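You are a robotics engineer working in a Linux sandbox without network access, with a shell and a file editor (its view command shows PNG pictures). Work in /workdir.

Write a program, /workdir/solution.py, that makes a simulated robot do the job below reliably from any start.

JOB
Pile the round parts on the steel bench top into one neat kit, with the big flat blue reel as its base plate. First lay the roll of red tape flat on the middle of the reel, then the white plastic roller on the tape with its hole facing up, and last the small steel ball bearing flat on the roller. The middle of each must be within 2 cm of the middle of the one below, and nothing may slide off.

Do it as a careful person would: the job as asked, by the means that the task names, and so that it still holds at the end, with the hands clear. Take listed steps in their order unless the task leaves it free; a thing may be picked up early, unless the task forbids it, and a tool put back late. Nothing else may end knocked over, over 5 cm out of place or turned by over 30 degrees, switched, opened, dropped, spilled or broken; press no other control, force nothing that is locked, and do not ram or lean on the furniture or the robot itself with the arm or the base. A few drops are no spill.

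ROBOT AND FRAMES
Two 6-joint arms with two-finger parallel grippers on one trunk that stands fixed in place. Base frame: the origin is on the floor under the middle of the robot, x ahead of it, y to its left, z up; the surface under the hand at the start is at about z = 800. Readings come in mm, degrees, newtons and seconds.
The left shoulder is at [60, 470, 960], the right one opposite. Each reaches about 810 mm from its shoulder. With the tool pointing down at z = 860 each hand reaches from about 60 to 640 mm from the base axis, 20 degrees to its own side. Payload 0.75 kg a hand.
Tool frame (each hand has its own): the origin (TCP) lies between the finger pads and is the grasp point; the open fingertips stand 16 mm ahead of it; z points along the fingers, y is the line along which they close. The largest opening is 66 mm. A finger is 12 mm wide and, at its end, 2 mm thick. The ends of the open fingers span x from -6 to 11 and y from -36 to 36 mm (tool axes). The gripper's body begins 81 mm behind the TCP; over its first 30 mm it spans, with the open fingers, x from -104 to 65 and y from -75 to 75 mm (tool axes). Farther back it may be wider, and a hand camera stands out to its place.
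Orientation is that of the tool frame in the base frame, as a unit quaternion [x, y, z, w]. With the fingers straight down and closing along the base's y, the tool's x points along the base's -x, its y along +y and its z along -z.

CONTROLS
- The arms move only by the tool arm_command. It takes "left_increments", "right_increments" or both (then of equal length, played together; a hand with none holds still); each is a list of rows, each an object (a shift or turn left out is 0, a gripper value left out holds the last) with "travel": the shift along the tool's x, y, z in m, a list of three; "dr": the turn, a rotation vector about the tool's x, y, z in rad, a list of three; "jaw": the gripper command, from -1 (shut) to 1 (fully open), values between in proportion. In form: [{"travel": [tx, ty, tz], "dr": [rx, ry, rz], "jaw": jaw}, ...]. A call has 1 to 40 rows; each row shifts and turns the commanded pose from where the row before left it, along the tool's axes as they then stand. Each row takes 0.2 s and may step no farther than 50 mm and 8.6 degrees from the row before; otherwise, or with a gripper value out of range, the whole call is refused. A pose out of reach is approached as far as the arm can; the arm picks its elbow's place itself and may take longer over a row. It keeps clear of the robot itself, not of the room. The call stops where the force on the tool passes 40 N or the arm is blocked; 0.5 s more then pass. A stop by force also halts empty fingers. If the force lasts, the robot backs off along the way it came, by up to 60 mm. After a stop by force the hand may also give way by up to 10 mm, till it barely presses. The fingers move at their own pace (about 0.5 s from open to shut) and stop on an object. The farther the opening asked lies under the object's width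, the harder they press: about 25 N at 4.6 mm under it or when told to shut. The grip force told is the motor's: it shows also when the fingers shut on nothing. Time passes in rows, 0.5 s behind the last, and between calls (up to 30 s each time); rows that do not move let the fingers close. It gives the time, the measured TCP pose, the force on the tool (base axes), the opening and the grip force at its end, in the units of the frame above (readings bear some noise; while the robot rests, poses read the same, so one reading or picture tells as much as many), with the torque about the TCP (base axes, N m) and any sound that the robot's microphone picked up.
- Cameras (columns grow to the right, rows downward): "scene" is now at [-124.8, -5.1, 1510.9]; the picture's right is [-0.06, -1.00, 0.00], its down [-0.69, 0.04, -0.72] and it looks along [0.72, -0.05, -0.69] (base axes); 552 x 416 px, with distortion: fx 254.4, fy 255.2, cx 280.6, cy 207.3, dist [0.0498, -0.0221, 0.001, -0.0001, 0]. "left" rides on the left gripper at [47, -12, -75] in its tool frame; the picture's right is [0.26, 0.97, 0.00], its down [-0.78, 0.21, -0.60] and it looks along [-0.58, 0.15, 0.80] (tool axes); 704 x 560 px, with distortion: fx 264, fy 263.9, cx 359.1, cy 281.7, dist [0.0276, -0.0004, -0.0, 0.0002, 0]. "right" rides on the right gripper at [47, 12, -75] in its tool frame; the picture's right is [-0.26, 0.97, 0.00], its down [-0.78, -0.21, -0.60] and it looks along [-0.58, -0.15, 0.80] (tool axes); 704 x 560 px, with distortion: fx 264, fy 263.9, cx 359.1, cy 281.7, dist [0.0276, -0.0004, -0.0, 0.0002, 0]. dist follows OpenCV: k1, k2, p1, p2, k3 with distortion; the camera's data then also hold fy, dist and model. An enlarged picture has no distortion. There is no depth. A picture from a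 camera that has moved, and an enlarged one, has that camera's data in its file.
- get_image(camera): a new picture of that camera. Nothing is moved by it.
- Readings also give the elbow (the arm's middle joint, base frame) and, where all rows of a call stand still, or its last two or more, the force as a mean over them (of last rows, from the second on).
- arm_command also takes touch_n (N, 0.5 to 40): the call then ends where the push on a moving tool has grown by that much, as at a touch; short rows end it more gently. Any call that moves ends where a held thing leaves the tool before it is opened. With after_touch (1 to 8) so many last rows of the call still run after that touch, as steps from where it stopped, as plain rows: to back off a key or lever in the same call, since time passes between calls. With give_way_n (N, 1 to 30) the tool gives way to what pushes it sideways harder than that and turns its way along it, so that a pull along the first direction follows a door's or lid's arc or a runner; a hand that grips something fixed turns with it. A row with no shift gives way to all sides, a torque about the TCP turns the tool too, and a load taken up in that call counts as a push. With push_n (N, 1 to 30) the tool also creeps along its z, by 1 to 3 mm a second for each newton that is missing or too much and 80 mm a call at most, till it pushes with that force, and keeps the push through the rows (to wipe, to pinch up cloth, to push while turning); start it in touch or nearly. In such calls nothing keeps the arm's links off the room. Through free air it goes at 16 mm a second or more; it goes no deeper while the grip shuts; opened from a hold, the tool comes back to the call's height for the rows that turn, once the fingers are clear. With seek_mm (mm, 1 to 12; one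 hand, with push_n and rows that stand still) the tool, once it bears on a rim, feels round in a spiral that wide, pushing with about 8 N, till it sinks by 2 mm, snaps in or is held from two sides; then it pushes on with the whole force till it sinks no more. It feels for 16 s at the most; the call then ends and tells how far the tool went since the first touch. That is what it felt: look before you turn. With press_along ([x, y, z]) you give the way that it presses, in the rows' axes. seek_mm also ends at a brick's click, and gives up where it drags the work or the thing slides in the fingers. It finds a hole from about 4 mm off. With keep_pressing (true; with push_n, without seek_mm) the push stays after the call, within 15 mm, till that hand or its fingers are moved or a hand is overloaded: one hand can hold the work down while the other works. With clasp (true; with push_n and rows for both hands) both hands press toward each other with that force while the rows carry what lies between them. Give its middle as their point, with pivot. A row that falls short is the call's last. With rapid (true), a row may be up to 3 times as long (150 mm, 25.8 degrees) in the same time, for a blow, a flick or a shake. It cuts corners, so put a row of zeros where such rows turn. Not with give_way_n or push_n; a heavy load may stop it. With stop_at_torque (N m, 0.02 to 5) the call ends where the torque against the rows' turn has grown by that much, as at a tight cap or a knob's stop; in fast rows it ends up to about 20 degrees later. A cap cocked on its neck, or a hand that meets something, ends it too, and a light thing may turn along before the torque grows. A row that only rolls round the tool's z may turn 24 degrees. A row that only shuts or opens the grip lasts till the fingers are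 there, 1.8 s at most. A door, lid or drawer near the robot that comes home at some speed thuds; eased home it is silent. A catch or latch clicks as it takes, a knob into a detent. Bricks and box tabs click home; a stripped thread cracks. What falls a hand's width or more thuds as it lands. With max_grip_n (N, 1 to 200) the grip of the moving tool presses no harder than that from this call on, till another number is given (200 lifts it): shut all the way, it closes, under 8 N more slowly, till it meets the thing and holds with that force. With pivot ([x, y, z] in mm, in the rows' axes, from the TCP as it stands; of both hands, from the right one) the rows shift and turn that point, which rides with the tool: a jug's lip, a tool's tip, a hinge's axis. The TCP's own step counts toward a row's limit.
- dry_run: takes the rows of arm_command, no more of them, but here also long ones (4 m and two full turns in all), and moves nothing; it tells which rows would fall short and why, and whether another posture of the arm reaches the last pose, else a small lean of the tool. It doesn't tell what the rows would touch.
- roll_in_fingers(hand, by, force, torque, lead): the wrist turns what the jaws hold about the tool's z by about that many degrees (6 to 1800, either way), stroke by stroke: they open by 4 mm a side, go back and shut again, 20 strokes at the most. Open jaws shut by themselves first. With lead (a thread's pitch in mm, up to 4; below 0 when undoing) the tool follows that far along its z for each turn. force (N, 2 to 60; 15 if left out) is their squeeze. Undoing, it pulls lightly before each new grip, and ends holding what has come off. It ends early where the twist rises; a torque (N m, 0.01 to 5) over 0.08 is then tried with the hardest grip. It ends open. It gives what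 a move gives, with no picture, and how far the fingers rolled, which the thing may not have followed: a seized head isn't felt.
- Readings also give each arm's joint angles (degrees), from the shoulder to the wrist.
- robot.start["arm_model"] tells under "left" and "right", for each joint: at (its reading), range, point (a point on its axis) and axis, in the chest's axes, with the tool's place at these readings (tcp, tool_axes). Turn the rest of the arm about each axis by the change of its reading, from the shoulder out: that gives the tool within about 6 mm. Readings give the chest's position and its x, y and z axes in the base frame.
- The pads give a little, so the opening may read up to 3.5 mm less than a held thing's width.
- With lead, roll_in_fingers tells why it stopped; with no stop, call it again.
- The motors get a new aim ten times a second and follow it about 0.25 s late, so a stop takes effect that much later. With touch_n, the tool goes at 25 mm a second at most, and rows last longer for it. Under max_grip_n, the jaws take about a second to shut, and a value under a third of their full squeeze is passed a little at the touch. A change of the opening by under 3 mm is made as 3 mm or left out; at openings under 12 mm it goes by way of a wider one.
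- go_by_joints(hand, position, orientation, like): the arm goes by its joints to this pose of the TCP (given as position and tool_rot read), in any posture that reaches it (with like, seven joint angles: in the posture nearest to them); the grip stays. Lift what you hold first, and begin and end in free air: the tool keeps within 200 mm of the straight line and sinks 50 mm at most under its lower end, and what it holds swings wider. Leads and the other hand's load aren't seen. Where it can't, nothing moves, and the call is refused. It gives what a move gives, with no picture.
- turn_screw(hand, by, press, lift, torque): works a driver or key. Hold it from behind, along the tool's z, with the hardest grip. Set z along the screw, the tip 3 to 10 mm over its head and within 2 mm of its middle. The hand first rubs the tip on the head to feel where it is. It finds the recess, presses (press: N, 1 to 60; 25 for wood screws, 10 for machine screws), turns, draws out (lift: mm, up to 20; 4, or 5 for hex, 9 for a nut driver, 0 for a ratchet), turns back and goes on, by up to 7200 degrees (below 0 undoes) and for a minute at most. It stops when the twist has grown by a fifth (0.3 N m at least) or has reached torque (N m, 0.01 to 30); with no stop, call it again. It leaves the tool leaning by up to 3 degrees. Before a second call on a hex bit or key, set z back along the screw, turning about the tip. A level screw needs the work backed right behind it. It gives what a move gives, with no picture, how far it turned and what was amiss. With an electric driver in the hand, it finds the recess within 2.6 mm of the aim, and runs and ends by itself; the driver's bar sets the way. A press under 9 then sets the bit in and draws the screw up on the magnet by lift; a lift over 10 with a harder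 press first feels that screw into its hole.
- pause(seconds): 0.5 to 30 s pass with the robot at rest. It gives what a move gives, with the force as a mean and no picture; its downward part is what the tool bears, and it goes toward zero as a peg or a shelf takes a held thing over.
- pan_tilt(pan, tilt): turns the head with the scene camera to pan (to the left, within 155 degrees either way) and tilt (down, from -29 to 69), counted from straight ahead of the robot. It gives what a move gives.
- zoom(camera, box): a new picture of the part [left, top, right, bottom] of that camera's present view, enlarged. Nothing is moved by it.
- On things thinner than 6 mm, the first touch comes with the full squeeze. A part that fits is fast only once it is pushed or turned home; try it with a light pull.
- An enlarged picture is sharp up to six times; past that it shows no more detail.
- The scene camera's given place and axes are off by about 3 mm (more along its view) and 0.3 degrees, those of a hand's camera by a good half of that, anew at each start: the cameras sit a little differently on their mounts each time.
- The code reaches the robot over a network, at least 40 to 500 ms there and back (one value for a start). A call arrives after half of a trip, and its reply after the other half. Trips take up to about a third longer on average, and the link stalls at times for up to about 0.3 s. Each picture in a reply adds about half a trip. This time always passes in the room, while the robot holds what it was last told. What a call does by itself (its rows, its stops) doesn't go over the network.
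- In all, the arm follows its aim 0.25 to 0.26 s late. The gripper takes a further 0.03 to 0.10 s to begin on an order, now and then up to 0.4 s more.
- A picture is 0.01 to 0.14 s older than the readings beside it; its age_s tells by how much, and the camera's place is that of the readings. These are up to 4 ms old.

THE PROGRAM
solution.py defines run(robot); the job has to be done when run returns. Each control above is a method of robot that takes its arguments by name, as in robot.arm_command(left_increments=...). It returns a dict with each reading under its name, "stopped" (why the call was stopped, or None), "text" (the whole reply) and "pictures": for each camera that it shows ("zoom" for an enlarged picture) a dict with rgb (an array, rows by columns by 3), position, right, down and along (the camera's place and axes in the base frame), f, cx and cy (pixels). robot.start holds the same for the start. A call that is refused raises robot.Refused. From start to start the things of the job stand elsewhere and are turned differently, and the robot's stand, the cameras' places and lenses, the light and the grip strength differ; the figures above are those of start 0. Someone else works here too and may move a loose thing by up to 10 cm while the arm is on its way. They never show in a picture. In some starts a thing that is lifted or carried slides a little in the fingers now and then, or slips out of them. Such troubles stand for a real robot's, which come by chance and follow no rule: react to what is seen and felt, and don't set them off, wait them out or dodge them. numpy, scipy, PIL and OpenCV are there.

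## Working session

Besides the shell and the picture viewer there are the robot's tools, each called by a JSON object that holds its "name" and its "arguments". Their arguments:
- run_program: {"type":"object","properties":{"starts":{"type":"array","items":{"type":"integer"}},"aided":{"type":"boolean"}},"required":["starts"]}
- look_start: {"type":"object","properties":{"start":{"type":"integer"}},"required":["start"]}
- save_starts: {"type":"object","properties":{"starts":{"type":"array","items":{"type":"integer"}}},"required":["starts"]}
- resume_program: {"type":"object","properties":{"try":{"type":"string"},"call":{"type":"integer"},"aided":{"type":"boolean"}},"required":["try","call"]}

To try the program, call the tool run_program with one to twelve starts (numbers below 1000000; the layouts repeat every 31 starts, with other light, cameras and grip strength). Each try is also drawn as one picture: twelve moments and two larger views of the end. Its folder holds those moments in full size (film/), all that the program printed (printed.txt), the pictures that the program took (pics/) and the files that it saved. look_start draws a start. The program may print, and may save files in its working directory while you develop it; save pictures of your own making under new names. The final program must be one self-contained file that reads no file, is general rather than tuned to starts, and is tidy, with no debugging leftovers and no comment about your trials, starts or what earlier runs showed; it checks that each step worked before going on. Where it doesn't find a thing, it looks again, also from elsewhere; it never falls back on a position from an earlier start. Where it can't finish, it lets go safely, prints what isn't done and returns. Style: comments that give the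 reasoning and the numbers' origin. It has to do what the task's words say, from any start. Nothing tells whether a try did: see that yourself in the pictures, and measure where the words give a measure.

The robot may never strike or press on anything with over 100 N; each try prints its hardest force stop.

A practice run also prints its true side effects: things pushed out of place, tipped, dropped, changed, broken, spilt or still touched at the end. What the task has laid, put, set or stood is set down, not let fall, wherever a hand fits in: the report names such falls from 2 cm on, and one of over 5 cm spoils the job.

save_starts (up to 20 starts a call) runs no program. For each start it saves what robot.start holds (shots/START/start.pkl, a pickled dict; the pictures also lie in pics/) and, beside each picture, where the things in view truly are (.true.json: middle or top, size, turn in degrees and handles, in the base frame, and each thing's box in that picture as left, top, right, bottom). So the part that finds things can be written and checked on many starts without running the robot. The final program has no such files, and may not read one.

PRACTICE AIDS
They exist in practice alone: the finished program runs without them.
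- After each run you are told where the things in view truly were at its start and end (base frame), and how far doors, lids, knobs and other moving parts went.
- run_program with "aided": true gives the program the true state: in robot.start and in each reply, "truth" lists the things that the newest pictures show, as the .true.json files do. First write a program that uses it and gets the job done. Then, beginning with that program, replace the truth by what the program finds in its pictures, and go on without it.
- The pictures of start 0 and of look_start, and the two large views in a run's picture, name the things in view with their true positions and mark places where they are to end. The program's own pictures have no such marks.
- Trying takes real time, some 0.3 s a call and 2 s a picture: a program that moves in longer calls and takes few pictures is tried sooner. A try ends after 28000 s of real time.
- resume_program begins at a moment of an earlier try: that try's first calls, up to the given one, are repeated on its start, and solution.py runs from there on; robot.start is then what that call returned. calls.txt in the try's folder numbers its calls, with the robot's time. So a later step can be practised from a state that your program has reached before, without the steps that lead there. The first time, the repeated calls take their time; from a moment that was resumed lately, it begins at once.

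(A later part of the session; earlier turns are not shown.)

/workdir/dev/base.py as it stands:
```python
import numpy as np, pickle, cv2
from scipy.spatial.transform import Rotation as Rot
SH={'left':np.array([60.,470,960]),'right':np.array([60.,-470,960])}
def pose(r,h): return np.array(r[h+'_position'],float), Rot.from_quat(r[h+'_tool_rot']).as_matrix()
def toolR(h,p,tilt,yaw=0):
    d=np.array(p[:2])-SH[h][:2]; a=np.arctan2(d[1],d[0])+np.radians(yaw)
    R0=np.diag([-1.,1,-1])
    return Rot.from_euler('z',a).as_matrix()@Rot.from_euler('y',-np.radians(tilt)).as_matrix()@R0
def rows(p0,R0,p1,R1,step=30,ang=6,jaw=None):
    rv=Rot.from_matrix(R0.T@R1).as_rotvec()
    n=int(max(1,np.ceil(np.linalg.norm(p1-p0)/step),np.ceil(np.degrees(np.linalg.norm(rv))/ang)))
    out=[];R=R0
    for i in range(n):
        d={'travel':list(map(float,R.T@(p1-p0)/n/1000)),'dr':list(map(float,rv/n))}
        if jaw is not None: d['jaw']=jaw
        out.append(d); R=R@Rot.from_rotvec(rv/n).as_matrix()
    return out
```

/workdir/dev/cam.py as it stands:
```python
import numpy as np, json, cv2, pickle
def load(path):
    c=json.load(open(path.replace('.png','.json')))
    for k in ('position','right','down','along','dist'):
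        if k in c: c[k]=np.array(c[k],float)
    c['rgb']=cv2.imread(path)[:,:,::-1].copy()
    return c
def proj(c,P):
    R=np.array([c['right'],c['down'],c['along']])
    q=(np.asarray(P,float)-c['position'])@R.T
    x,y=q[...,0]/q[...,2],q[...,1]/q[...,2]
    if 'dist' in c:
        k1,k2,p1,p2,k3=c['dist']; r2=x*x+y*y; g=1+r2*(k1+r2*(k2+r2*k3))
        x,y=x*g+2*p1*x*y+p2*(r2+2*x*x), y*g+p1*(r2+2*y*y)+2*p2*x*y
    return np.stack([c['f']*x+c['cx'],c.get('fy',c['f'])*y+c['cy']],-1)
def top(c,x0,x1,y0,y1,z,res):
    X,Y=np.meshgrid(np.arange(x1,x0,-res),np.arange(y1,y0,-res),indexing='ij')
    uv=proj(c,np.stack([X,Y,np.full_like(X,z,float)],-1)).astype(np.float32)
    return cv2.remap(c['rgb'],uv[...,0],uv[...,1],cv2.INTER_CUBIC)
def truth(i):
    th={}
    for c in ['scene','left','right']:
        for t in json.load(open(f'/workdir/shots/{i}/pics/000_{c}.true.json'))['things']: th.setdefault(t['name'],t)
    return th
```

View /tmp/a.png

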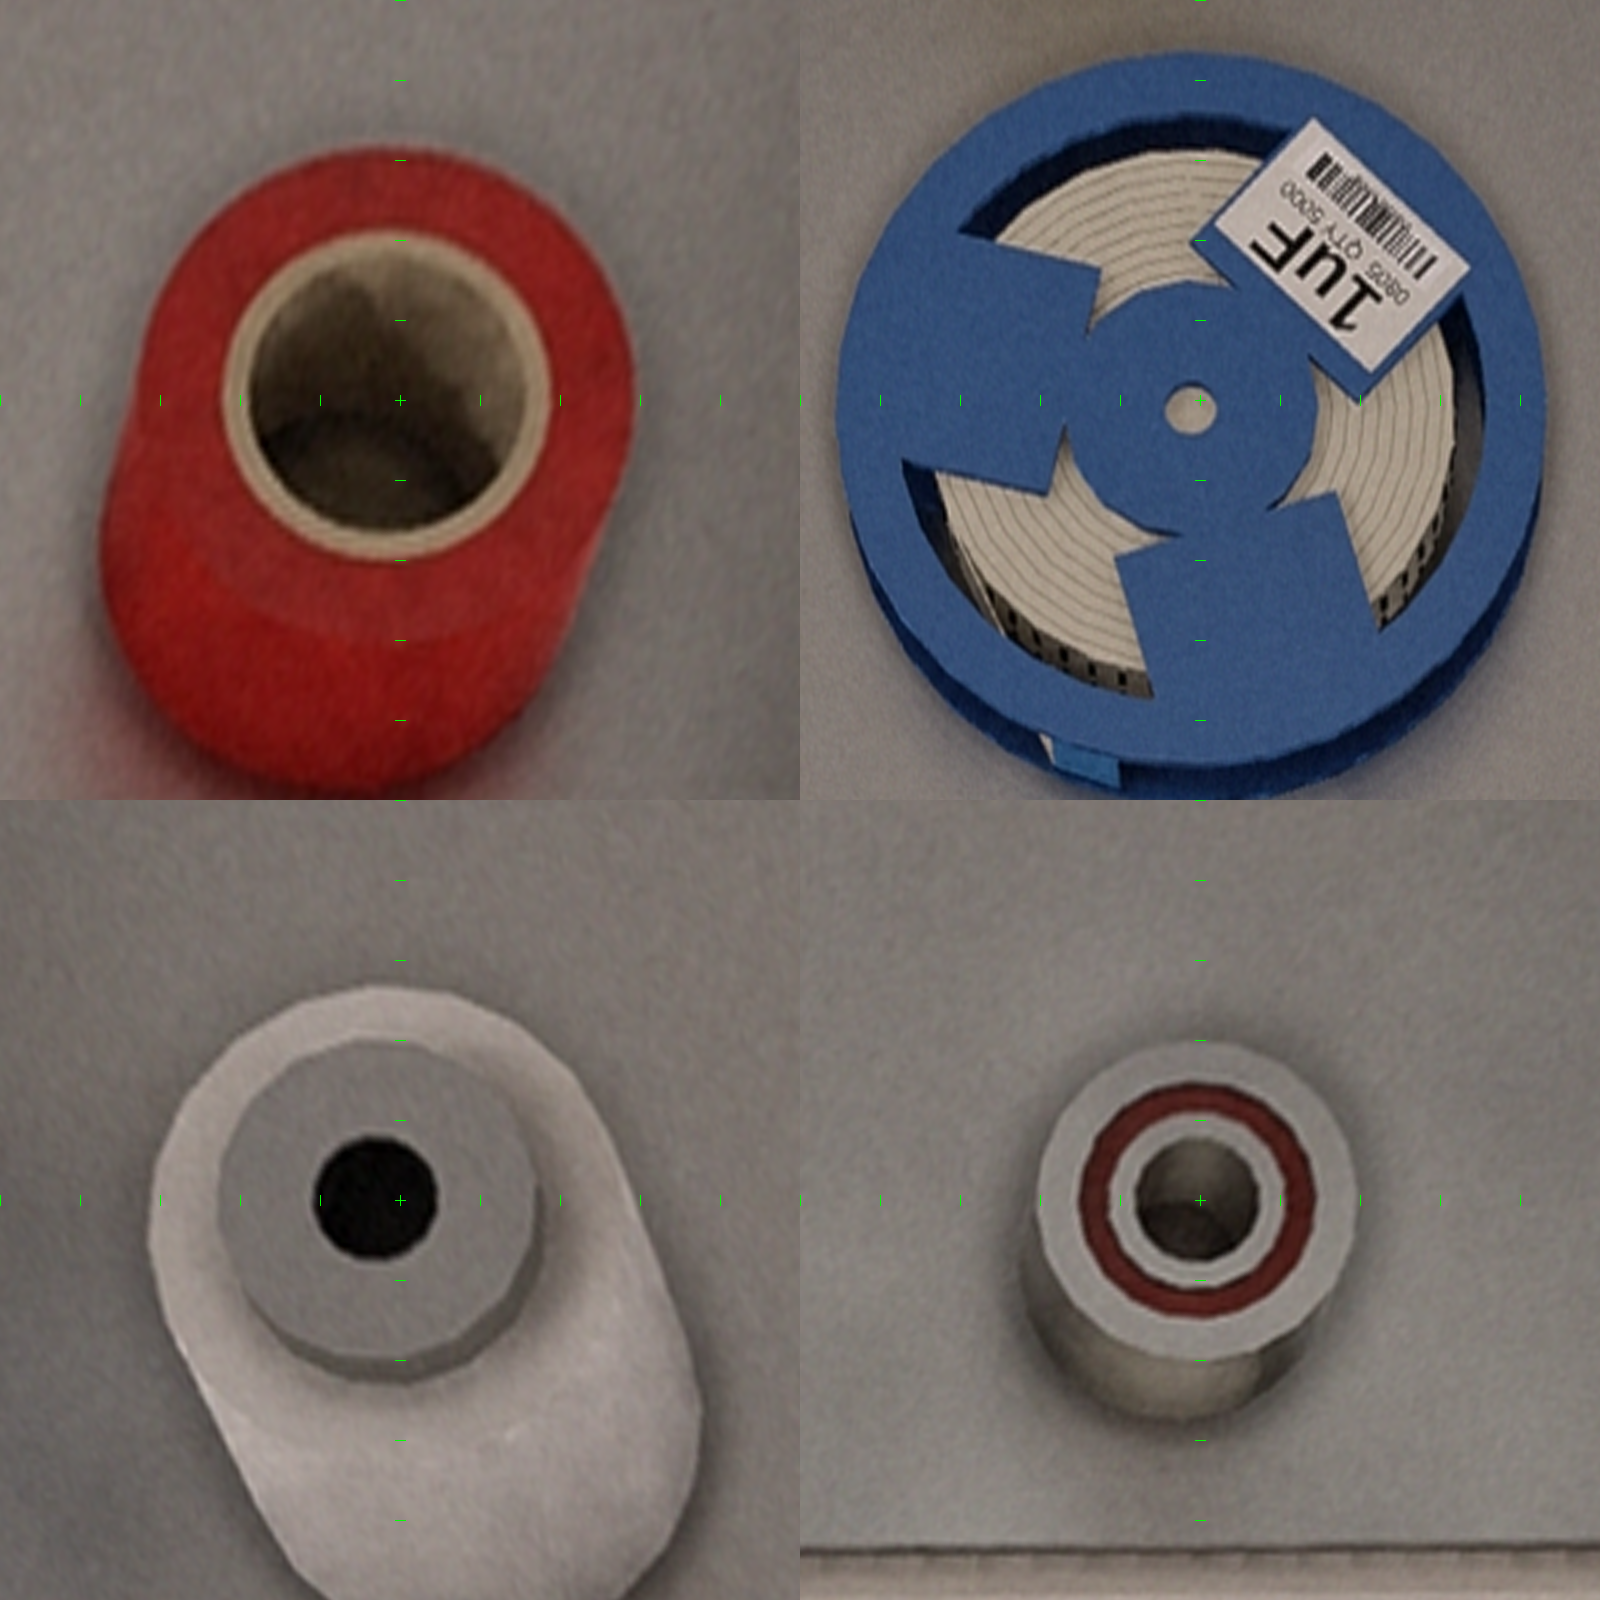

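View /tmp/b.png

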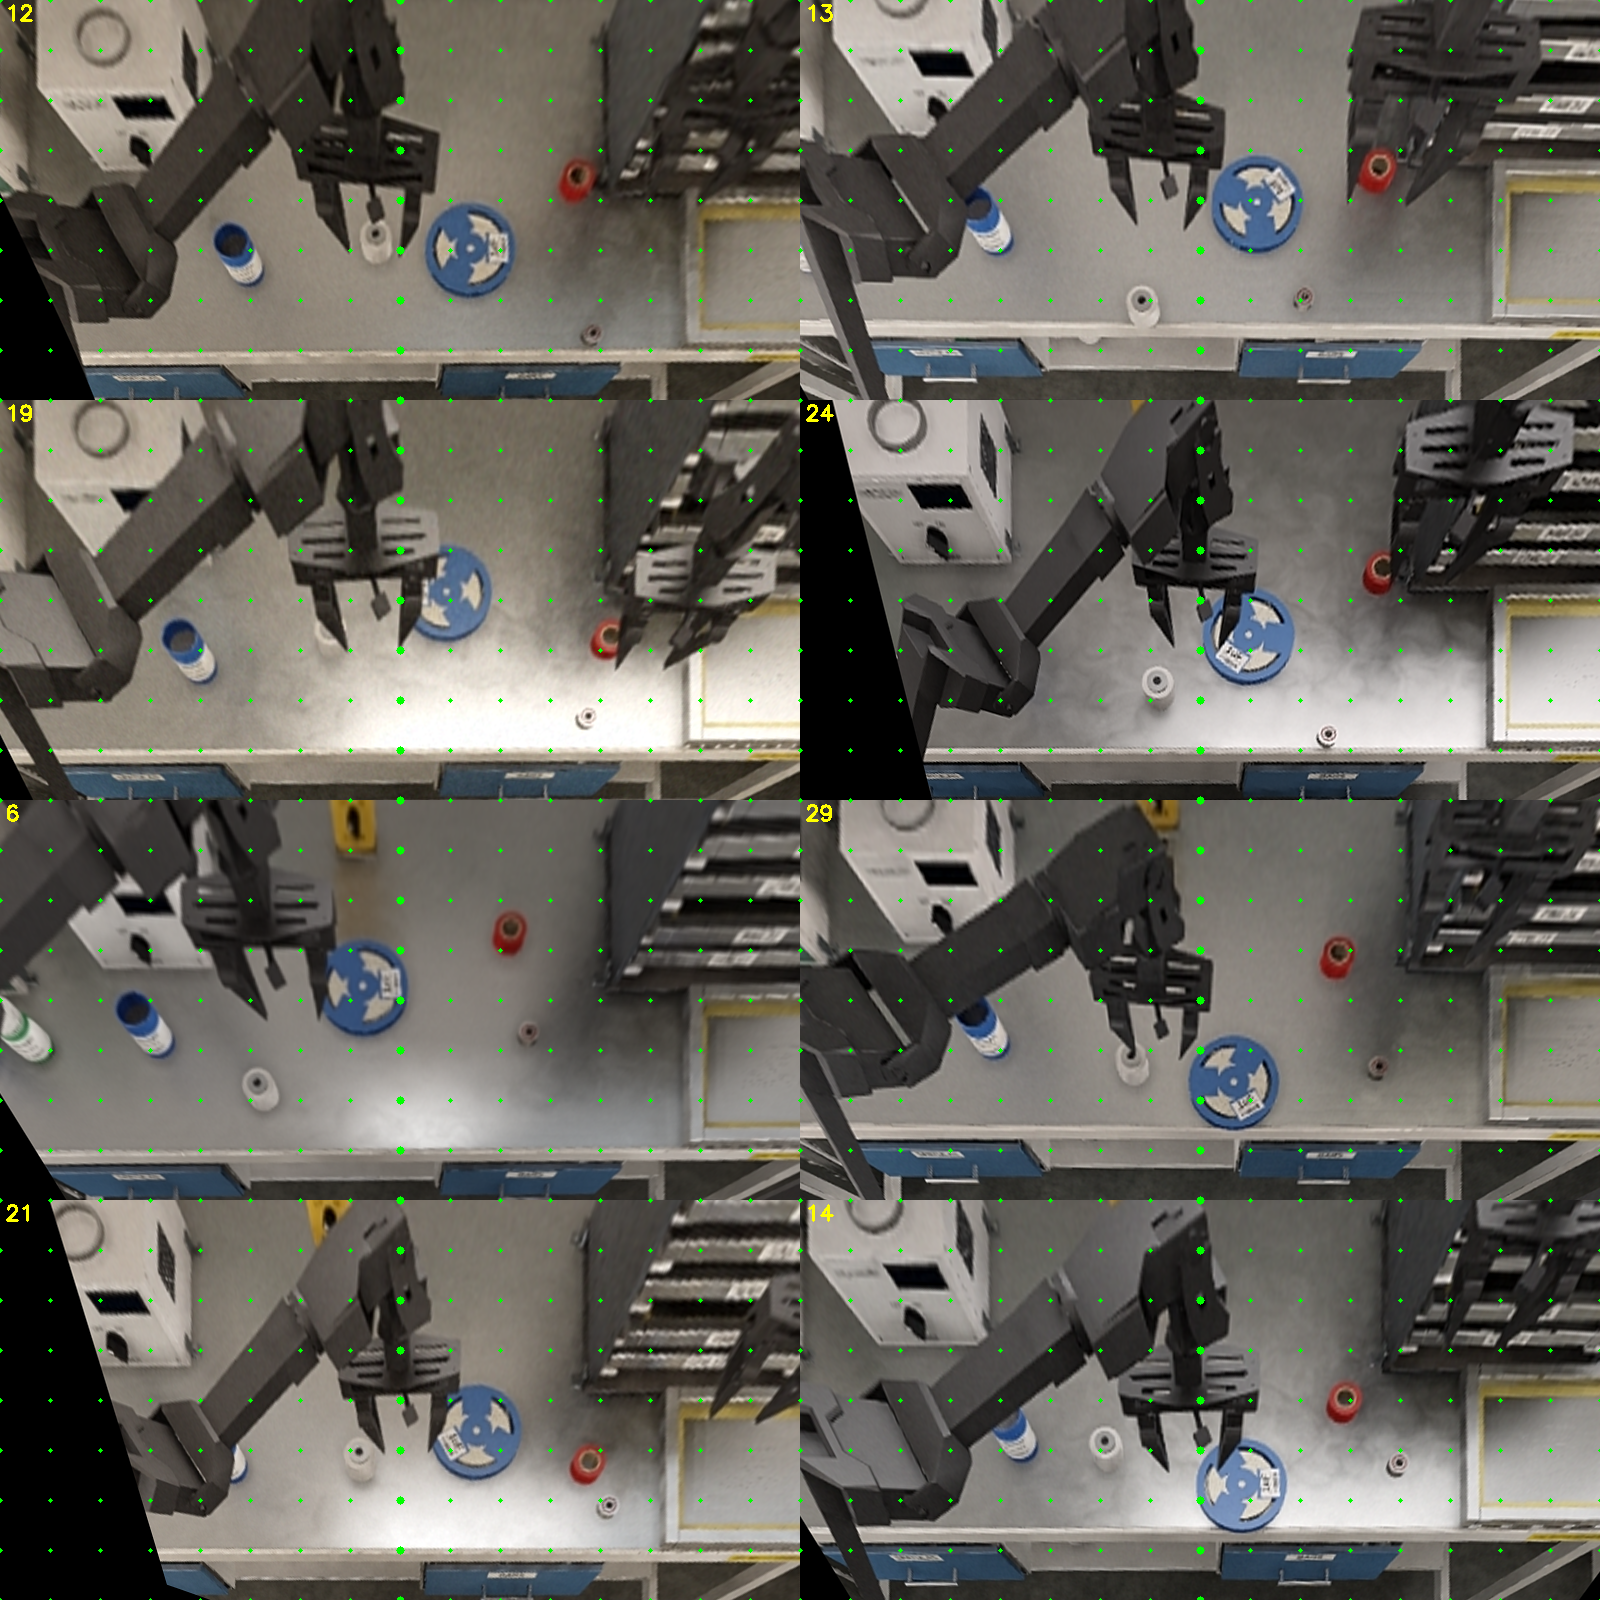

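```bash
cd /workdir; cat > dev/vis.py <<'EOF'
import cv2
import numpy as np
from scipy.spatial.transform import Rotation

UP = np.array([0.0, 0.0, 1.0])
BENCH = 800.0

def unit(v):
    return v / np.linalg.norm(v, axis=-1, keepdims=True)

def turn(rotvec):
    return Rotation.from_rotvec(rotvec).as_matrix()

def turn_between(a, b):
    axis = np.cross(a, b)
    return turn(axis / (np.linalg.norm(axis) + 1e-12) * np.arctan2(np.linalg.norm(axis), a @ b))

class Part:
    def __init__(self, name, radius, height, rims):
        self.name, self.radius, self.height, self.rims = name, radius, height, rims

# rim: radius, depth under top for far arc, depth for near arc, channel, sign
REEL = Part('reel', 88.0, 12.0, [(88.0, 0, 12, 'blue', -1), (6.4, 0, 0, 'blue', 1)])
TAPE = Part('tape', 31.0, 19.0, [(20.4, 0, 0, 'red', 1), (30.9, 0, 19, 'red', -1), (17.4, 0, 0, 'light', 1)])
ROLLER = Part('roller', 29.5, 33.0, [(7.7, 0, 0, 'light', 1), (20.0, 0, None, 'light', 0), (29.5, 3, 33, 'light', 0)])
BEARING = Part('bearing', 20.0, 12.0, [(14.7, 0, 0, 'red', -1), (11.0, 0, 0, 'red', 1), (7.6, 0, 0, 'light', 1)])

class View:
    def __init__(self, pic):
        self.origin = np.array(pic['position'], float)
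        self.axes = Rotation.from_matrix(np.array([pic['right'], pic['down'], pic['along']], float)).as_matrix()
        self.focal = np.array([pic['f'], pic.get('fy', pic['f'])])
        self.centre = np.array([pic['cx'], pic['cy']])
        self.dist = pic.get('dist', np.zeros(5))
        rgb = cv2.GaussianBlur(np.asarray(pic['rgb'], np.float32), (0, 0), 0.8)
        flat = rgb[::4, ::4].reshape(-1, 3)
        grey = flat[(flat.min(1) > 0.72 * flat.max(1)) & (flat.min(1) > 50) & (flat.max(1) < 245)]
        if len(grey) > 100:
            rgb /= np.median(grey / grey.mean(1, keepdims=True), 0)
        r, g, b = cv2.split(rgb)
        self.rgb = rgb
        self.planes = {'light': (r + g + b) / 3, 'red': r - g, 'blue': b - r}
        self.size = np.array(rgb.shape[1::-1])

    def project(self, points):
        q = (points - self.origin) @ self.axes.T
        depth = np.maximum(q[..., 2], 1.0)
        x, y = np.clip(q[..., 0] / depth, -2, 2), np.clip(q[..., 1] / depth, -2, 2)
        k1, k2, p1, p2, k3 = self.dist
        rr = x * x + y * y
        gain = 1 + rr * (k1 + rr * (k2 + rr * k3))
        xy = np.stack([x * gain + 2 * p1 * x * y + p2 * (rr + 2 * x * x),
                       y * gain + 2 * p2 * x * y + p1 * (rr + 2 * y * y)], -1)
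        return xy * self.focal + self.centre

    def inside(self, uv):
        return np.all((uv >= 1) & (uv <= self.size - 2), -1)

    def sample(self, plane, uv):
        return cv2.remap(self.planes[plane], uv.astype(np.float32), None, cv2.INTER_LINEAR, borderMode=cv2.BORDER_REPLICATE)

ANG = np.linspace(0, 2 * np.pi, 72, endpoint=False)
RING = np.stack([np.cos(ANG), np.sin(ANG), 0 * ANG], 1)

def rim_points(view, part, top, axis):
    out = RING @ turn_between(UP, axis).T
    pts, dirs, idx = [], [], []
    for i, (radius, far, near, _, _) in enumerate(part.rims):
        facing = np.sum(out * (view.origin - top - radius * out), 1) > 0
        keep = ~facing if near is None else np.ones(len(out), bool)
        depth = np.where(facing, near or 0, far)
        pts.append((radius * out - depth[:, None] * axis)[keep]); dirs.append(out[keep]); idx.append(np.full(keep.sum(), i))
    return np.vstack(pts), np.vstack(dirs), np.concatenate(idx)

def fit(view, part, top, axis, axis_sd=4.0, reach=(4, 3, 2, 1.5, 1, 1), debug=None):
    top0, axis0 = top, axis
    for mm in reach:
        rel, out, idx = rim_points(view, part, top, axis)
        uv = view.project(top + rel)
        along = unit(view.project(top + rel + 0.2 * np.cross(axis, out)) - uv)
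        normal = along[:, ::-1] * [1, -1]
        normal *= np.sign(np.sum(normal * (view.project(top + rel + 0.2 * out) - uv), 1))[:, None]
        scale = view.focal[0] / np.linalg.norm(top - view.origin)
        half = max(2.5, mm * scale)
        steps = np.arange(-np.ceil(half) - 1.5, np.ceil(half) + 1.6, 0.5)
        line = uv[:, None] + steps[None, :, None] * normal[:, None]
        light = view.sample('light', line).max(1, keepdims=True) + 20
        slope = np.zeros((len(uv), len(steps) - 4))
        for i, (_, _, _, plane, sign) in enumerate(part.rims):
            prof = view.sample(plane, line[idx == i])
            d = prof[:, 4:] - prof[:, :-4]
            slope[idx == i] = d * sign if sign else np.abs(d)
        slope /= light
        at = steps[2:-2]
        peak = (slope[:, 1:-1] >= slope[:, :-2]) & (slope[:, 1:-1] > slope[:, 2:])
        k = 1 + np.argmax(peak * slope[:, 1:-1] * np.exp(-0.5 * (at[1:-1] / half) ** 2), 1)
        n = np.arange(len(uv))
        a, b, c = slope[n, k - 1], slope[n, k], slope[n, k + 1]
        off = at[k] + 0.25 * (a - c) / np.minimum(a - 2 * b + c, -1e-9)
        good = peak[n, k - 1] & (b > 0.025) & view.inside(uv)
        off = np.where(good, off, 0)
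        weight = good * np.minimum(b / 0.1, 1)
        side = turn_between(UP, axis).T[:2]
        moves = [np.broadcast_to(e, rel.shape) for e in np.eye(3)] + [np.cross(s, rel) * np.radians(1) for s in side]
        jac = np.stack([np.sum((view.project(top + rel + 0.1 * m) - uv) * normal, 1) / 0.1 for m in moves], 1)
        prior = np.array([1 / 20] * 3 + [1 / axis_sd] * 2) ** 2
        back = np.r_[top0 - top, np.degrees(side @ np.cross(axis, axis0))]
        step = np.zeros(5)
        for width in (half / 2, half / 3, half / 4):
            w = weight / (1 + ((off - jac @ step) / max(width, 0.6)) ** 2) ** 2
            info = (jac.T * w) @ jac + np.diag(prior)
            step = np.linalg.solve(info, jac.T @ (w * off) + prior * back)
        top = top + step[:3]
        axis = turn(np.radians(step[3:]) @ side) @ axis
    res = off - jac @ step
    hit = good & (np.abs(res) < max(1.0, 0.35 * scale))
    support = np.array([hit[idx == i].mean() for i in range(len(part.rims))])
    if debug is not None:
        debug.update(uv=uv, found=uv + off[:, None] * normal, hit=hit, good=good, idx=idx, res=res, b=b, sd=np.sqrt(np.diag(np.linalg.inv(info))), scale=scale)
    return top, axis, support
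EOF
cat > /tmp/t.py <<'EOF'
import sys; sys.path.insert(0,'/workdir/dev')
from cam import load
from vis import *
np.set_printoptions(precision=2,suppress=True)
def ray(v,u):
    d=cv2.undistortPoints(np.array([[u]],float),np.array([[v.focal[0],0,v.centre[0]],[0,v.focal[1],v.centre[1]],[0,0,1]]),np.array(v.dist,float))[0,0]
    return unit(np.r_[d,1]@v.axes)
o=[]
for f,part,u,z in [('003_start0/pics/013_zoom',TAPE,(175,144),819),('003_start0/pics/014_zoom',REEL,(278,197),812),('003_start0/pics/015_zoom',ROLLER,(252,191),833),('003_start0/pics/016_zoom',BEARING,(281,208),812),
   ('004_start0/pics/006_right',TAPE,(264,201),819),('004_start0/pics/012_right',BEARING,(359,209),812),('004_start0/pics/022_left',ROLLER,(348,203),833),('004_start0/pics/026_left',REEL,(357,152),812),('004_start0/pics/023_zoom',ROLLER,(312,74),833)]:
    v=View(load('/workdir/runs/'+f+'.png')); d=ray(v,u); p=v.origin+d*(z-v.origin[2])/d[2]
    D={}
    t,a,s=fit(v,part,p,UP,axis_sd=4 if 'left' in f or 'right' in f or '023' in f else 0.1,reach=(8,6,4,3,2,1.5,1,1),debug=D)
    print(f,part.name,p,t,np.degrees(a[:2]),s,'sd',D['sd'],'res',np.array([np.median(D['res'][D['good']&(D['idx']==i)])/D['scale'] for i in range(len(s))]))
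    c=D['uv'].mean(0); w=np.abs(D['uv']-c).max()*1.2; k=280/w
    im=cv2.warpAffine(np.clip(v.rgb,0,255).astype(np.uint8),np.array([[k,0,280-k*c[0]],[0,k,280-k*c[1]]]),(560,560),flags=cv2.INTER_CUBIC)
    for q,h,g,m in zip(D['found'],D['hit'],D['good'],D['uv']):
        cv2.circle(im,tuple(((m-c)*k+280).round().astype(int)),1,(255,255,0),-1)
        if g: cv2.circle(im,tuple(((q-c)*k+280).round().astype(int)),2,(0,255,0) if h else (255,0,255),1)
    o.append(im)
cv2.imwrite('/tmp/a.png',np.vstack([np.hstack(o[k:k+3]) for k in range(0,9,3)])[:,:,::-1])
EOF
python3 /tmp/t.py
```

```text
003_start0/pics/013_zoom tape [ 579.69 -219.55  819.  ] [ 578.55 -218.95  820.12] [0.02 0.01] [1. 1. 1.] sd [1.56 0.48 1.53 0.1  0.1 ] res [ 0.03  0.04 -0.17]
003_start0/pics/014_zoom reel [593.23  44.42 812.  ] [587.54  43.88 818.33] [-0.02  0.01] [0.94 1.  ] sd [0.93 0.12 0.91 0.09 0.09] res [ 0.02 -0.25]
003_start0/pics/015_zoom roller [457.28 243.97 833.  ] [451.93 241.49 839.27] [0.03 0.02] [1.   0.89 1.  ] sd [1.31 0.57 1.53 0.1  0.1 ] res [-0.1  -0.08 -0.01]
003_start0/pics/016_zoom bearing [ 333.72 -166.58  812.  ] [ 333.39 -166.39  812.83] [-0.  0.] [1. 1. 1.] sd [1.84 0.65 2.81 0.1  0.1 ] res [-0.15  0.1   0.18]
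004_start0/pics/006_right tape [ 571.75 -273.25  819.  ] [ 576.31 -272.89  818.27] [-0.02  1.67] [1.   0.99 1.  ] sd [0.18 0.07 0.18 0.28 0.23] res [ 0.05  0.02 -0.16]
004_start0/pics/012_right bearing [ 334.36 -167.98  812.  ] [ 335.91 -166.89  810.14] [-0.4  1.5] [1.   0.93 1.  ] sd [0.43 0.37 0.47 0.54 0.54] res [-0.12  0.08  0.11]
004_start0/pics/022_left roller [466.2  233.38 833.  ] [457.35 237.38 840.61] [-0.92  2.17] [1.   0.61 1.  ] sd [0.19 0.12 0.17 0.33 0.3 ] res [-0.08  0.12  0.  ]
004_start0/pics/026_left reel [598.99  29.46 812.  ] [592.35  33.57 819.8 ] [-1.55  3.67] [0.69 0.79] sd [0.15 0.12 0.16 0.18 0.18] res [ 0.03 -0.12]
004_start0/pics/023_zoom roller [465.87 233.27 833.  ] [457.54 237.48 840.66] [-1.42  2.34] [1.   0.71 0.57] sd [0.15 0.08 0.14 0.14 0.14] res [ 0.1   0.12 -0.1 ]
```

View /tmp/a.png

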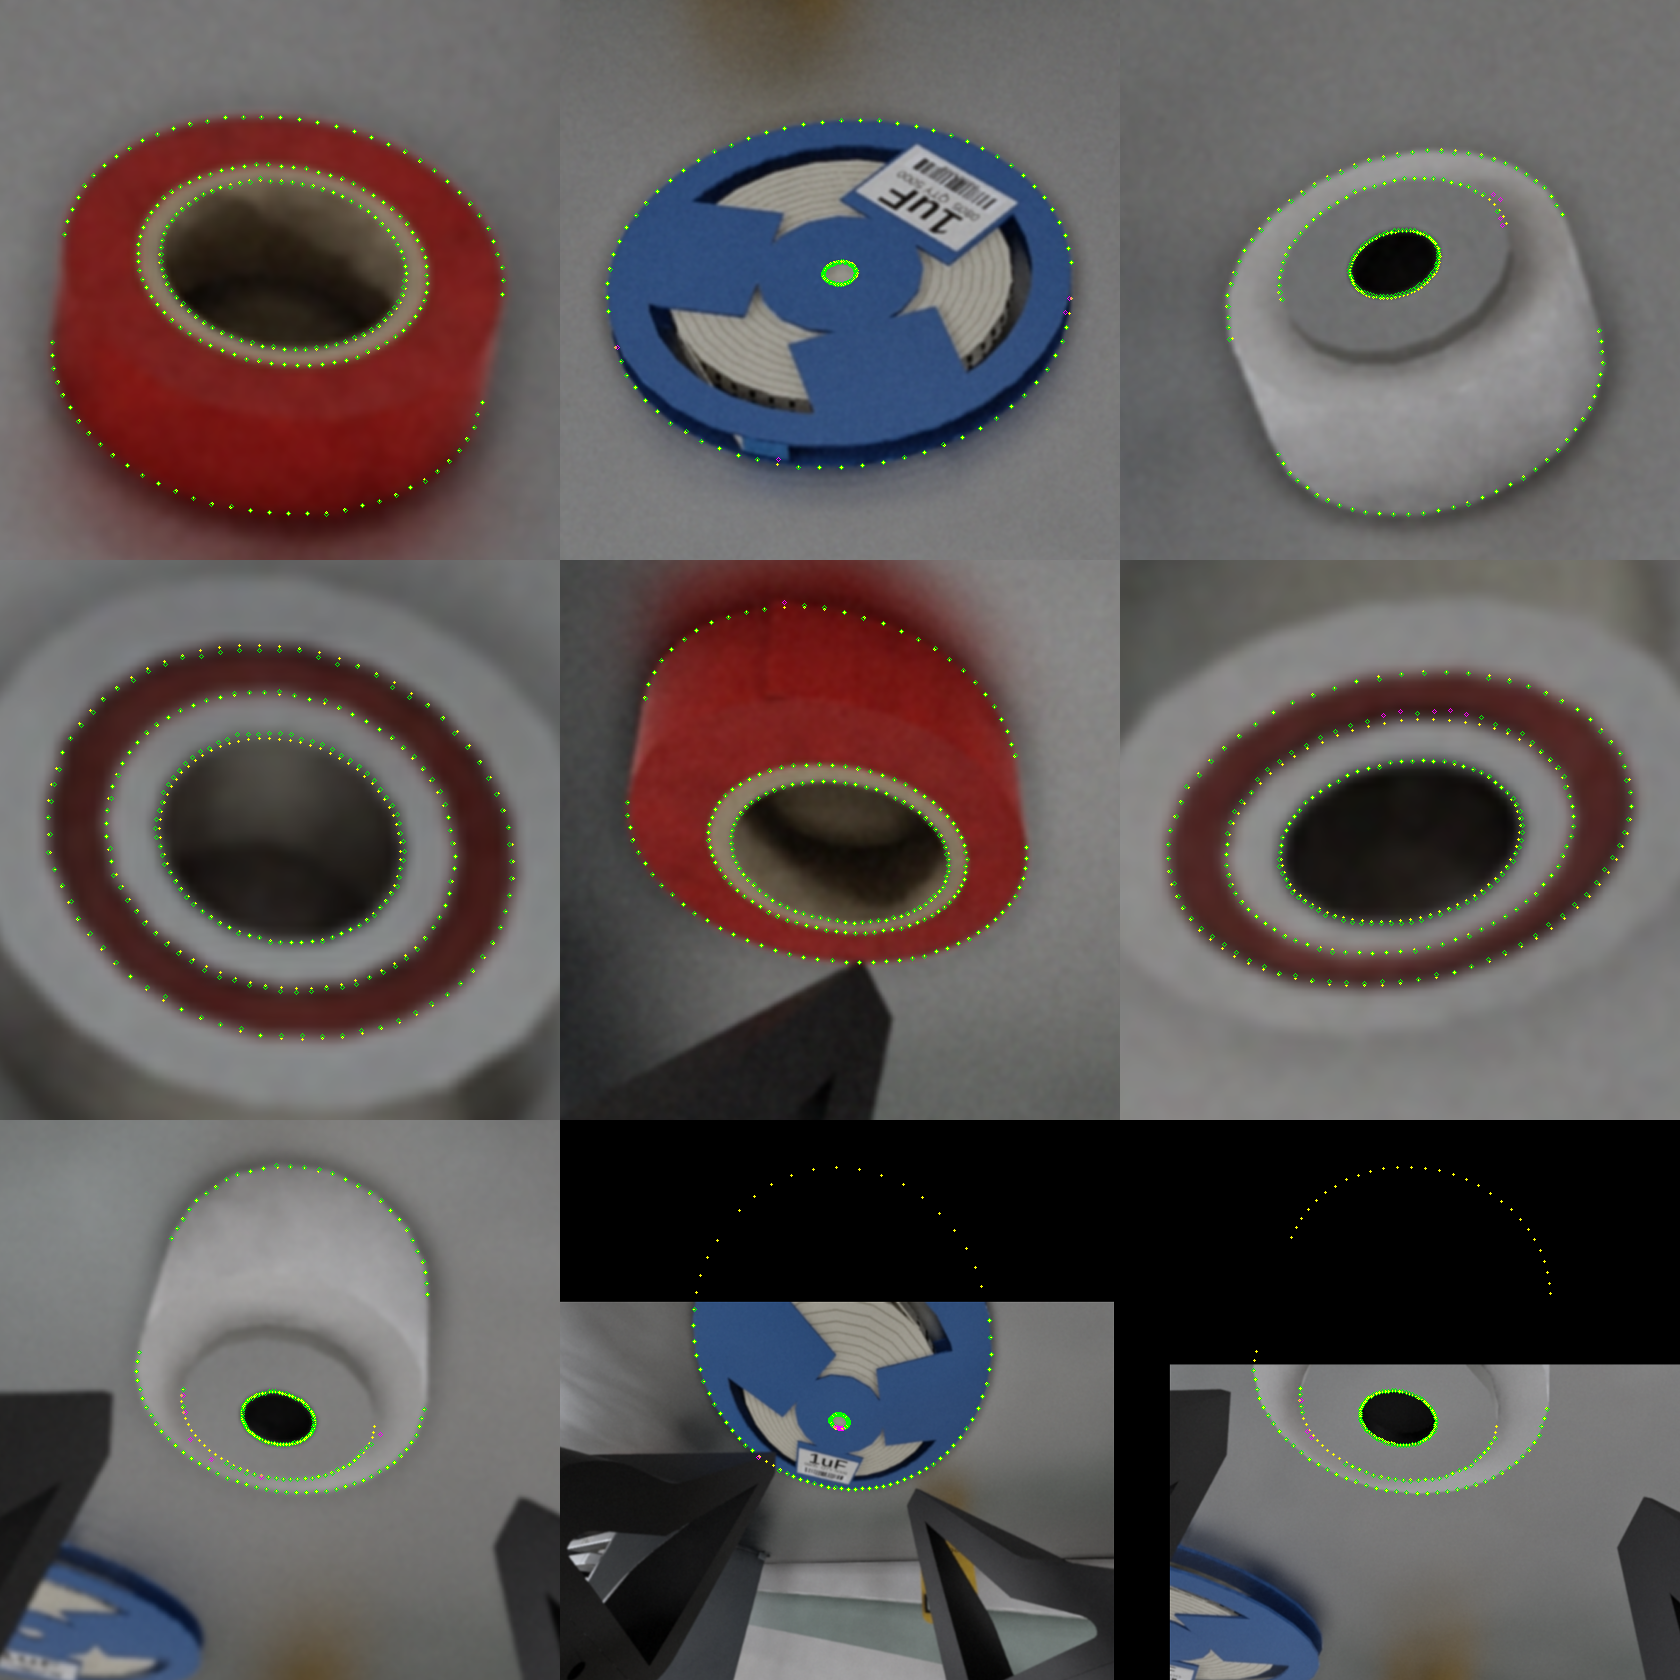

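```bash
cd /workdir; sed -i "s/(88.0, 0, 12, 'blue', -1), (6.4, 0, 0/(88.7, 0, 12, 'blue', -1), (6.3, 0, 0/; s/(7.7, 0, 0, 'light', 1), (20.0, 0, None, 'light', 0), (29.5, 3, 33/(7.7, 0, 0, 'light', 1), (20.1, 0, None, 'light', 0), (29.8, 3, 33/; s/(17.4, 0, 0, 'light', 1)/(17.25, 0, 0, 'light', 1)/" dev/vis.py
cat >> dev/vis.py <<'EOF'

def search(view, part, near, span, count=4):
    res = 3.0 if part is REEL else 1.0
    n = int((span + part.radius) / res) + 4
    x, y = np.meshgrid(*[np.arange(-n, n + 1) * res] * 2, indexing='ij')
    grid = near + np.stack([x, y, 0 * x], -1)
    uv = view.project(grid)
    seen = view.inside(uv)
    light = cv2.dilate(view.sample('light', uv), np.ones((5, 5))) + 20
    score = 0
    rims = [r for r in part.rims if r[4]]
    for radius, _, _, plane, sign in rims:
        img = cv2.GaussianBlur(view.sample(plane, uv), (0, 0), 0.9)
        gx, gy = np.gradient(img)
        norm = seen / np.sqrt(gx * gx + gy * gy + (0.025 * light) ** 2)
        m = int(radius / res) + 3
        kx, ky = np.mgrid[-m:m + 1, -m:m + 1]
        rho = np.hypot(kx, ky) + 1e-6
        ring = np.exp(-0.5 * ((rho - radius / res) / 0.7) ** 2)
        ring *= sign / ring.sum() / rho
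        weight = radius / sum(r[0] for r in rims)
        score = score + weight * (cv2.filter2D(gx * norm, -1, ring * kx) + cv2.filter2D(gy * norm, -1, ring * ky))
    score = score.astype(np.float32)
    peaks = (score == cv2.dilate(score, np.ones((11, 11)))) & (np.maximum(abs(x), abs(y)) <= span)
    order = np.argsort(-score[peaks])[:count]
    return list(zip(score[peaks][order], grid[peaks][order]))

def detect(view, part, near, span, scales=(0.84, 0.92, 1, 1.08, 1.16), axis_sd=4):
    c = []
    for s in scales:
        c += search(view, part, np.r_[near[:2], view.origin[2] + s * (near[2] - view.origin[2])], span)
    c.sort(key=lambda e: -e[0])
    best = None
    for sc, p in c[:5]:
        t, a, sup = fit(view, part, p, UP, axis_sd, reach=(6, 4, 3, 2, 1.5, 1, 1))
        if best is None or sup.mean() > best[2].mean(): best = (t, a, sup, sc)
    return best
EOF
cat dev/base.py dev/vis.py > solution.py; cat >> solution.py <<'EOF'
np.set_printoptions(precision=1,suppress=True,linewidth=200)
def run(robot):
    r=robot.start
    T={t['name']:np.array(t.get('centre')) for t in r['truth']}
    C={h:pose(r,h) for h in SH}
    def go(h,p,R1,**k):
        nonlocal r
        p0,R0=C[h]
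        r=robot.arm_command(**{h+'_increments':rows(p0,R0,p,R1)},**k)
        C[h]=(p,R1)
    def show(h,tag,look=None):
        p,R1=C[h]
        q,R=pose(r,h); F=toolR(h,p,0)@np.diag([-1.,1,-1])
        s=f"{tag} cmd {(p-ref)@F} read {(q-ref)@F} ang {np.degrees(Rot.from_matrix(R@R1.T).as_rotvec())@F} F {np.array(r[h+'_contact_force'])@F} q {np.delete(r[h+'_joint angles'],2)} {r['stopped']}"
        if look:
            v=View(robot.get_image(camera=h)['pictures'][h]); t,a,sup,sc=detect(v,look,ref,110)
            E=turn_between(a,UP)
            s+=f"\n      vis {E@(q-t)@F} lean {np.degrees(a@F)[:2]} sup {sup*10}"
        print(s)
    for h,part,name in (('right',TAPE,'insulating tape'),('left',ROLLER,'idler roller')):
        ref=np.r_[T[name][:2],800+part.height]
        F=toolR(h,ref,0)@np.diag([-1.,1,-1])
        p=ref+F@[-60,0,150]; go(h,p,toolR(h,p,30)); show(h,'high',part)
        p=ref+F@[-25,0,55]; go(h,p,toolR(h,p,30)); show(h,'hover',part)
        for ax in (1,0,2):
            for d,n in ((3,4),(-3,6),(3,2)):
                for i in range(n):
                    p=p+F[:,ax]*d; go(h,p,toolR(h,p,30)); show(h,f'ax{ax}',part if i==n-1 else None)
        for tl in (20,40,30):
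            go(h,p,toolR(h,p,tl)); show(h,f'tilt{tl}',part)
        p=ref+F@[-100,0,200]; go(h,p,toolR(h,p,30))
        p=np.array([330,SH[h][1]*.9,1050]); go(h,p,toolR(h,p,0))
EOF
```

```text
(no output)
```

{"name": "run_program", "arguments": {"starts": [3], "aided": true}}

```text
start 3: the program ran to its end; ended at 87 s after 114 calls; force stops 0; side effects: none; picture: runs/005_start3/film.png
truly, at the start (base frame, mm): insulating tape middle [558.0, -295.0, 809.0], turned 111.0 degrees; component reel middle [516.0, -19.0, 806.0], turned 21.0 degrees; idler roller middle [479.0, 151.0, 815.0], turned -33.0 degrees; ball bearing middle [478.0, -281.0, 806.0], turned -62.0 degrees; open paste jar middle [510.0, 434.0, 833.0], turned -90.0 degrees; bars drawer middle [529.0, -300.0, 633.0], slid to 0.0 (shut 0.0, open 363.0); solder bar middle [421.0, -390.0, 612.0], turned -88.0 degrees; solder bar middle [423.0, -209.0, 612.0], turned -87.0 degrees
truly, at the end (base frame, mm): insulating tape middle [558.0, -295.0, 809.0], turned 111.0 degrees; component reel middle [516.0, -19.0, 806.0], turned 21.0 degrees; idler roller middle [479.0, 151.0, 815.0], turned -33.0 degrees; ball bearing middle [478.0, -281.0, 806.0], turned -62.0 degrees; open paste jar middle [510.0, 434.0, 833.0], turned -90.0 degrees; lid middle [500.0, 674.0, 868.0], turned -80.0 degrees; solder paste jar middle [500.0, 674.0, 836.0], turned -80.0 degrees; viscometer power switch middle [696.0, 480.0, 846.0], turned to 0.0 degrees (shut 0.0, open 90.0); lid middle [470.0, 794.0, 868.0], turned -105.0 degrees; paste stencil middle [499.0, -745.0, 810.0], turned 90.0 degrees; solder bar middle [421.0, -390.0, 612.0], turned -88.0 degrees
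truly, parts that move: bars drawer slides from 0 (shut) to 363 (open) mm: 0 at the start, 0 to 0 on the way, 0 at the end; viscometer power switch turns from 0 (shut) to 90 (open) degrees: 0 at the start, 0 to 0 on the way, 0 at the end
   5.4  40.7] lean [-0.7 -0.3] sup [10.   7.8  9.3]
ax2 cmd [-25.   0.  58.] read [-29.6  -0.7  46.2] ang [-0.1  1.2 -0.2] F [-3.2 -0.6 -8. ] q [ 37.3  18.9 105.6   0.4  26.8  -0.5] None
ax2 cmd [-25.   0.  61.] read [-30.8  -1.1  45.8] ang [-0.1  1.6 -0.2] F [ -0.2   1.1 -10.6] q [ 37.3  18.9 105.5   0.4  27.2  -0.5] None
ax2 cmd [-25.   0.  64.] read [-30.2  -0.9  47.6] ang [-0.1  1.7 -0.2] F [  0.    0.8 -10.4] q [ 37.3  18.8 105.3   0.3  27.7  -0.4] None
ax2 cmd [-25.   0.  67.] read [-29.5  -0.7  50.8] ang [-0.1  1.7 -0.2] F [  0.9  -0.2 -10.2] q [ 37.3  18.6 104.8   0.3  28.3  -0.4] None
      vis [-31.3   5.1  45.5] lean [-0.6 -0.3] sup [10.   6.8  9.7]
ax2 cmd [-25.   0.  64.] read [-29.4  -0.7  50.8] ang [-0.1  1.7 -0.2] F [ 9.2  0.2 -6. ] q [ 37.3  18.6 104.8   0.3  28.3  -0.4] None
ax2 cmd [-25.   0.  61.] read [-28.1  -0.7  51.8] ang [-0.1  1.4 -0.2] F [ 7.1 -0.4 -3.5] q [ 37.3  18.7 104.8   0.3  27.9  -0.4] None
ax2 cmd [-25.   0.  58.] read [-26.6  -0.8  52.5] ang [-0.1  0.7 -0.1] F [ 9.1  0.6 -0.5] q [ 37.3  18.7 104.8   0.3  27.4  -0.4] None
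ax2 cmd [-25.   0.  55.] read [-25.   -0.7  53.2] ang [-0.1  0.4 -0.1] F [10.7 -1.2  0.4] q [ 37.3  18.7 104.8   0.3  26.9  -0.4] None
ax2 cmd [-25.   0.  52.] read [-24.7  -0.6  52.8] ang [-0.1  0.1 -0.2] F [ 7.4 -0.4  1.6] q [ 37.3  18.7 105.    0.3  26.5  -0.4] None
ax2 cmd [-25.   0.  49.] read [-24.4  -0.8  52.2] ang [-0.1 -0.2 -0.1] F [ 5.2 -1.1  4. ] q [ 37.3  18.7 105.3   0.3  25.8  -0.4] None
      vis [-26.    5.3  47.1] lean [-0.7 -0.4] sup [10.   7.   9.6]
ax2 cmd [-25.   0.  52.] read [-24.8  -0.8  51.9] ang [-0.1 -0.2 -0.1] F [ 1.   0.  -0.9] q [ 37.3  18.7 105.3   0.3  25.7  -0.4] None
ax2 cmd [-25.   0.  55.] read [-26.7  -1.3  50.6] ang [-0.3  0.4 -0.2] F [-2.3 -0.4 -3.7] q [ 37.3  18.7 105.4   0.6  26.4  -0.5] None
      vis [-28.4   4.5  45.5] lean [-0.6 -0.2] sup [10.   6.8  9.6]
tilt20 cmd [-25.   0.  55.] read [-26.7  -1.4  59.5] ang [-0.4 -1.  -0.4] F [-15.6   0.5   0.6] q [37.3 21.  96.7  0.7 41.5 -0.7] None
      vis [-29.3   3.7  56.1] lean [-0.8 -0.4] sup [10.   8.   8.5]
tilt40 cmd [-25.   0.  55.] read [-26.   -0.9  44. ] ang [-0.2  1.7 -0.1] F [17.   0.5 -7.3] q [ 37.3  17.7 112.6   1.   11.5  -0.9] None
      vis [-26.1   5.5  37.5] lean [-0.7 -0.3] sup [10.  8.  9.]
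tilt30 cmd [-25.   0.  55.] read [-26.8  -1.3  59.2] ang [-0.5 -0.7 -0.4] F [-14.5   0.1   0.3] q [ 37.2  17.5 105.6   1.3  26.3  -1.3] None
      vis [-28.7   4.4  54.2] lean [-0.6 -0.2] sup [10.   6.8  9.6]
```

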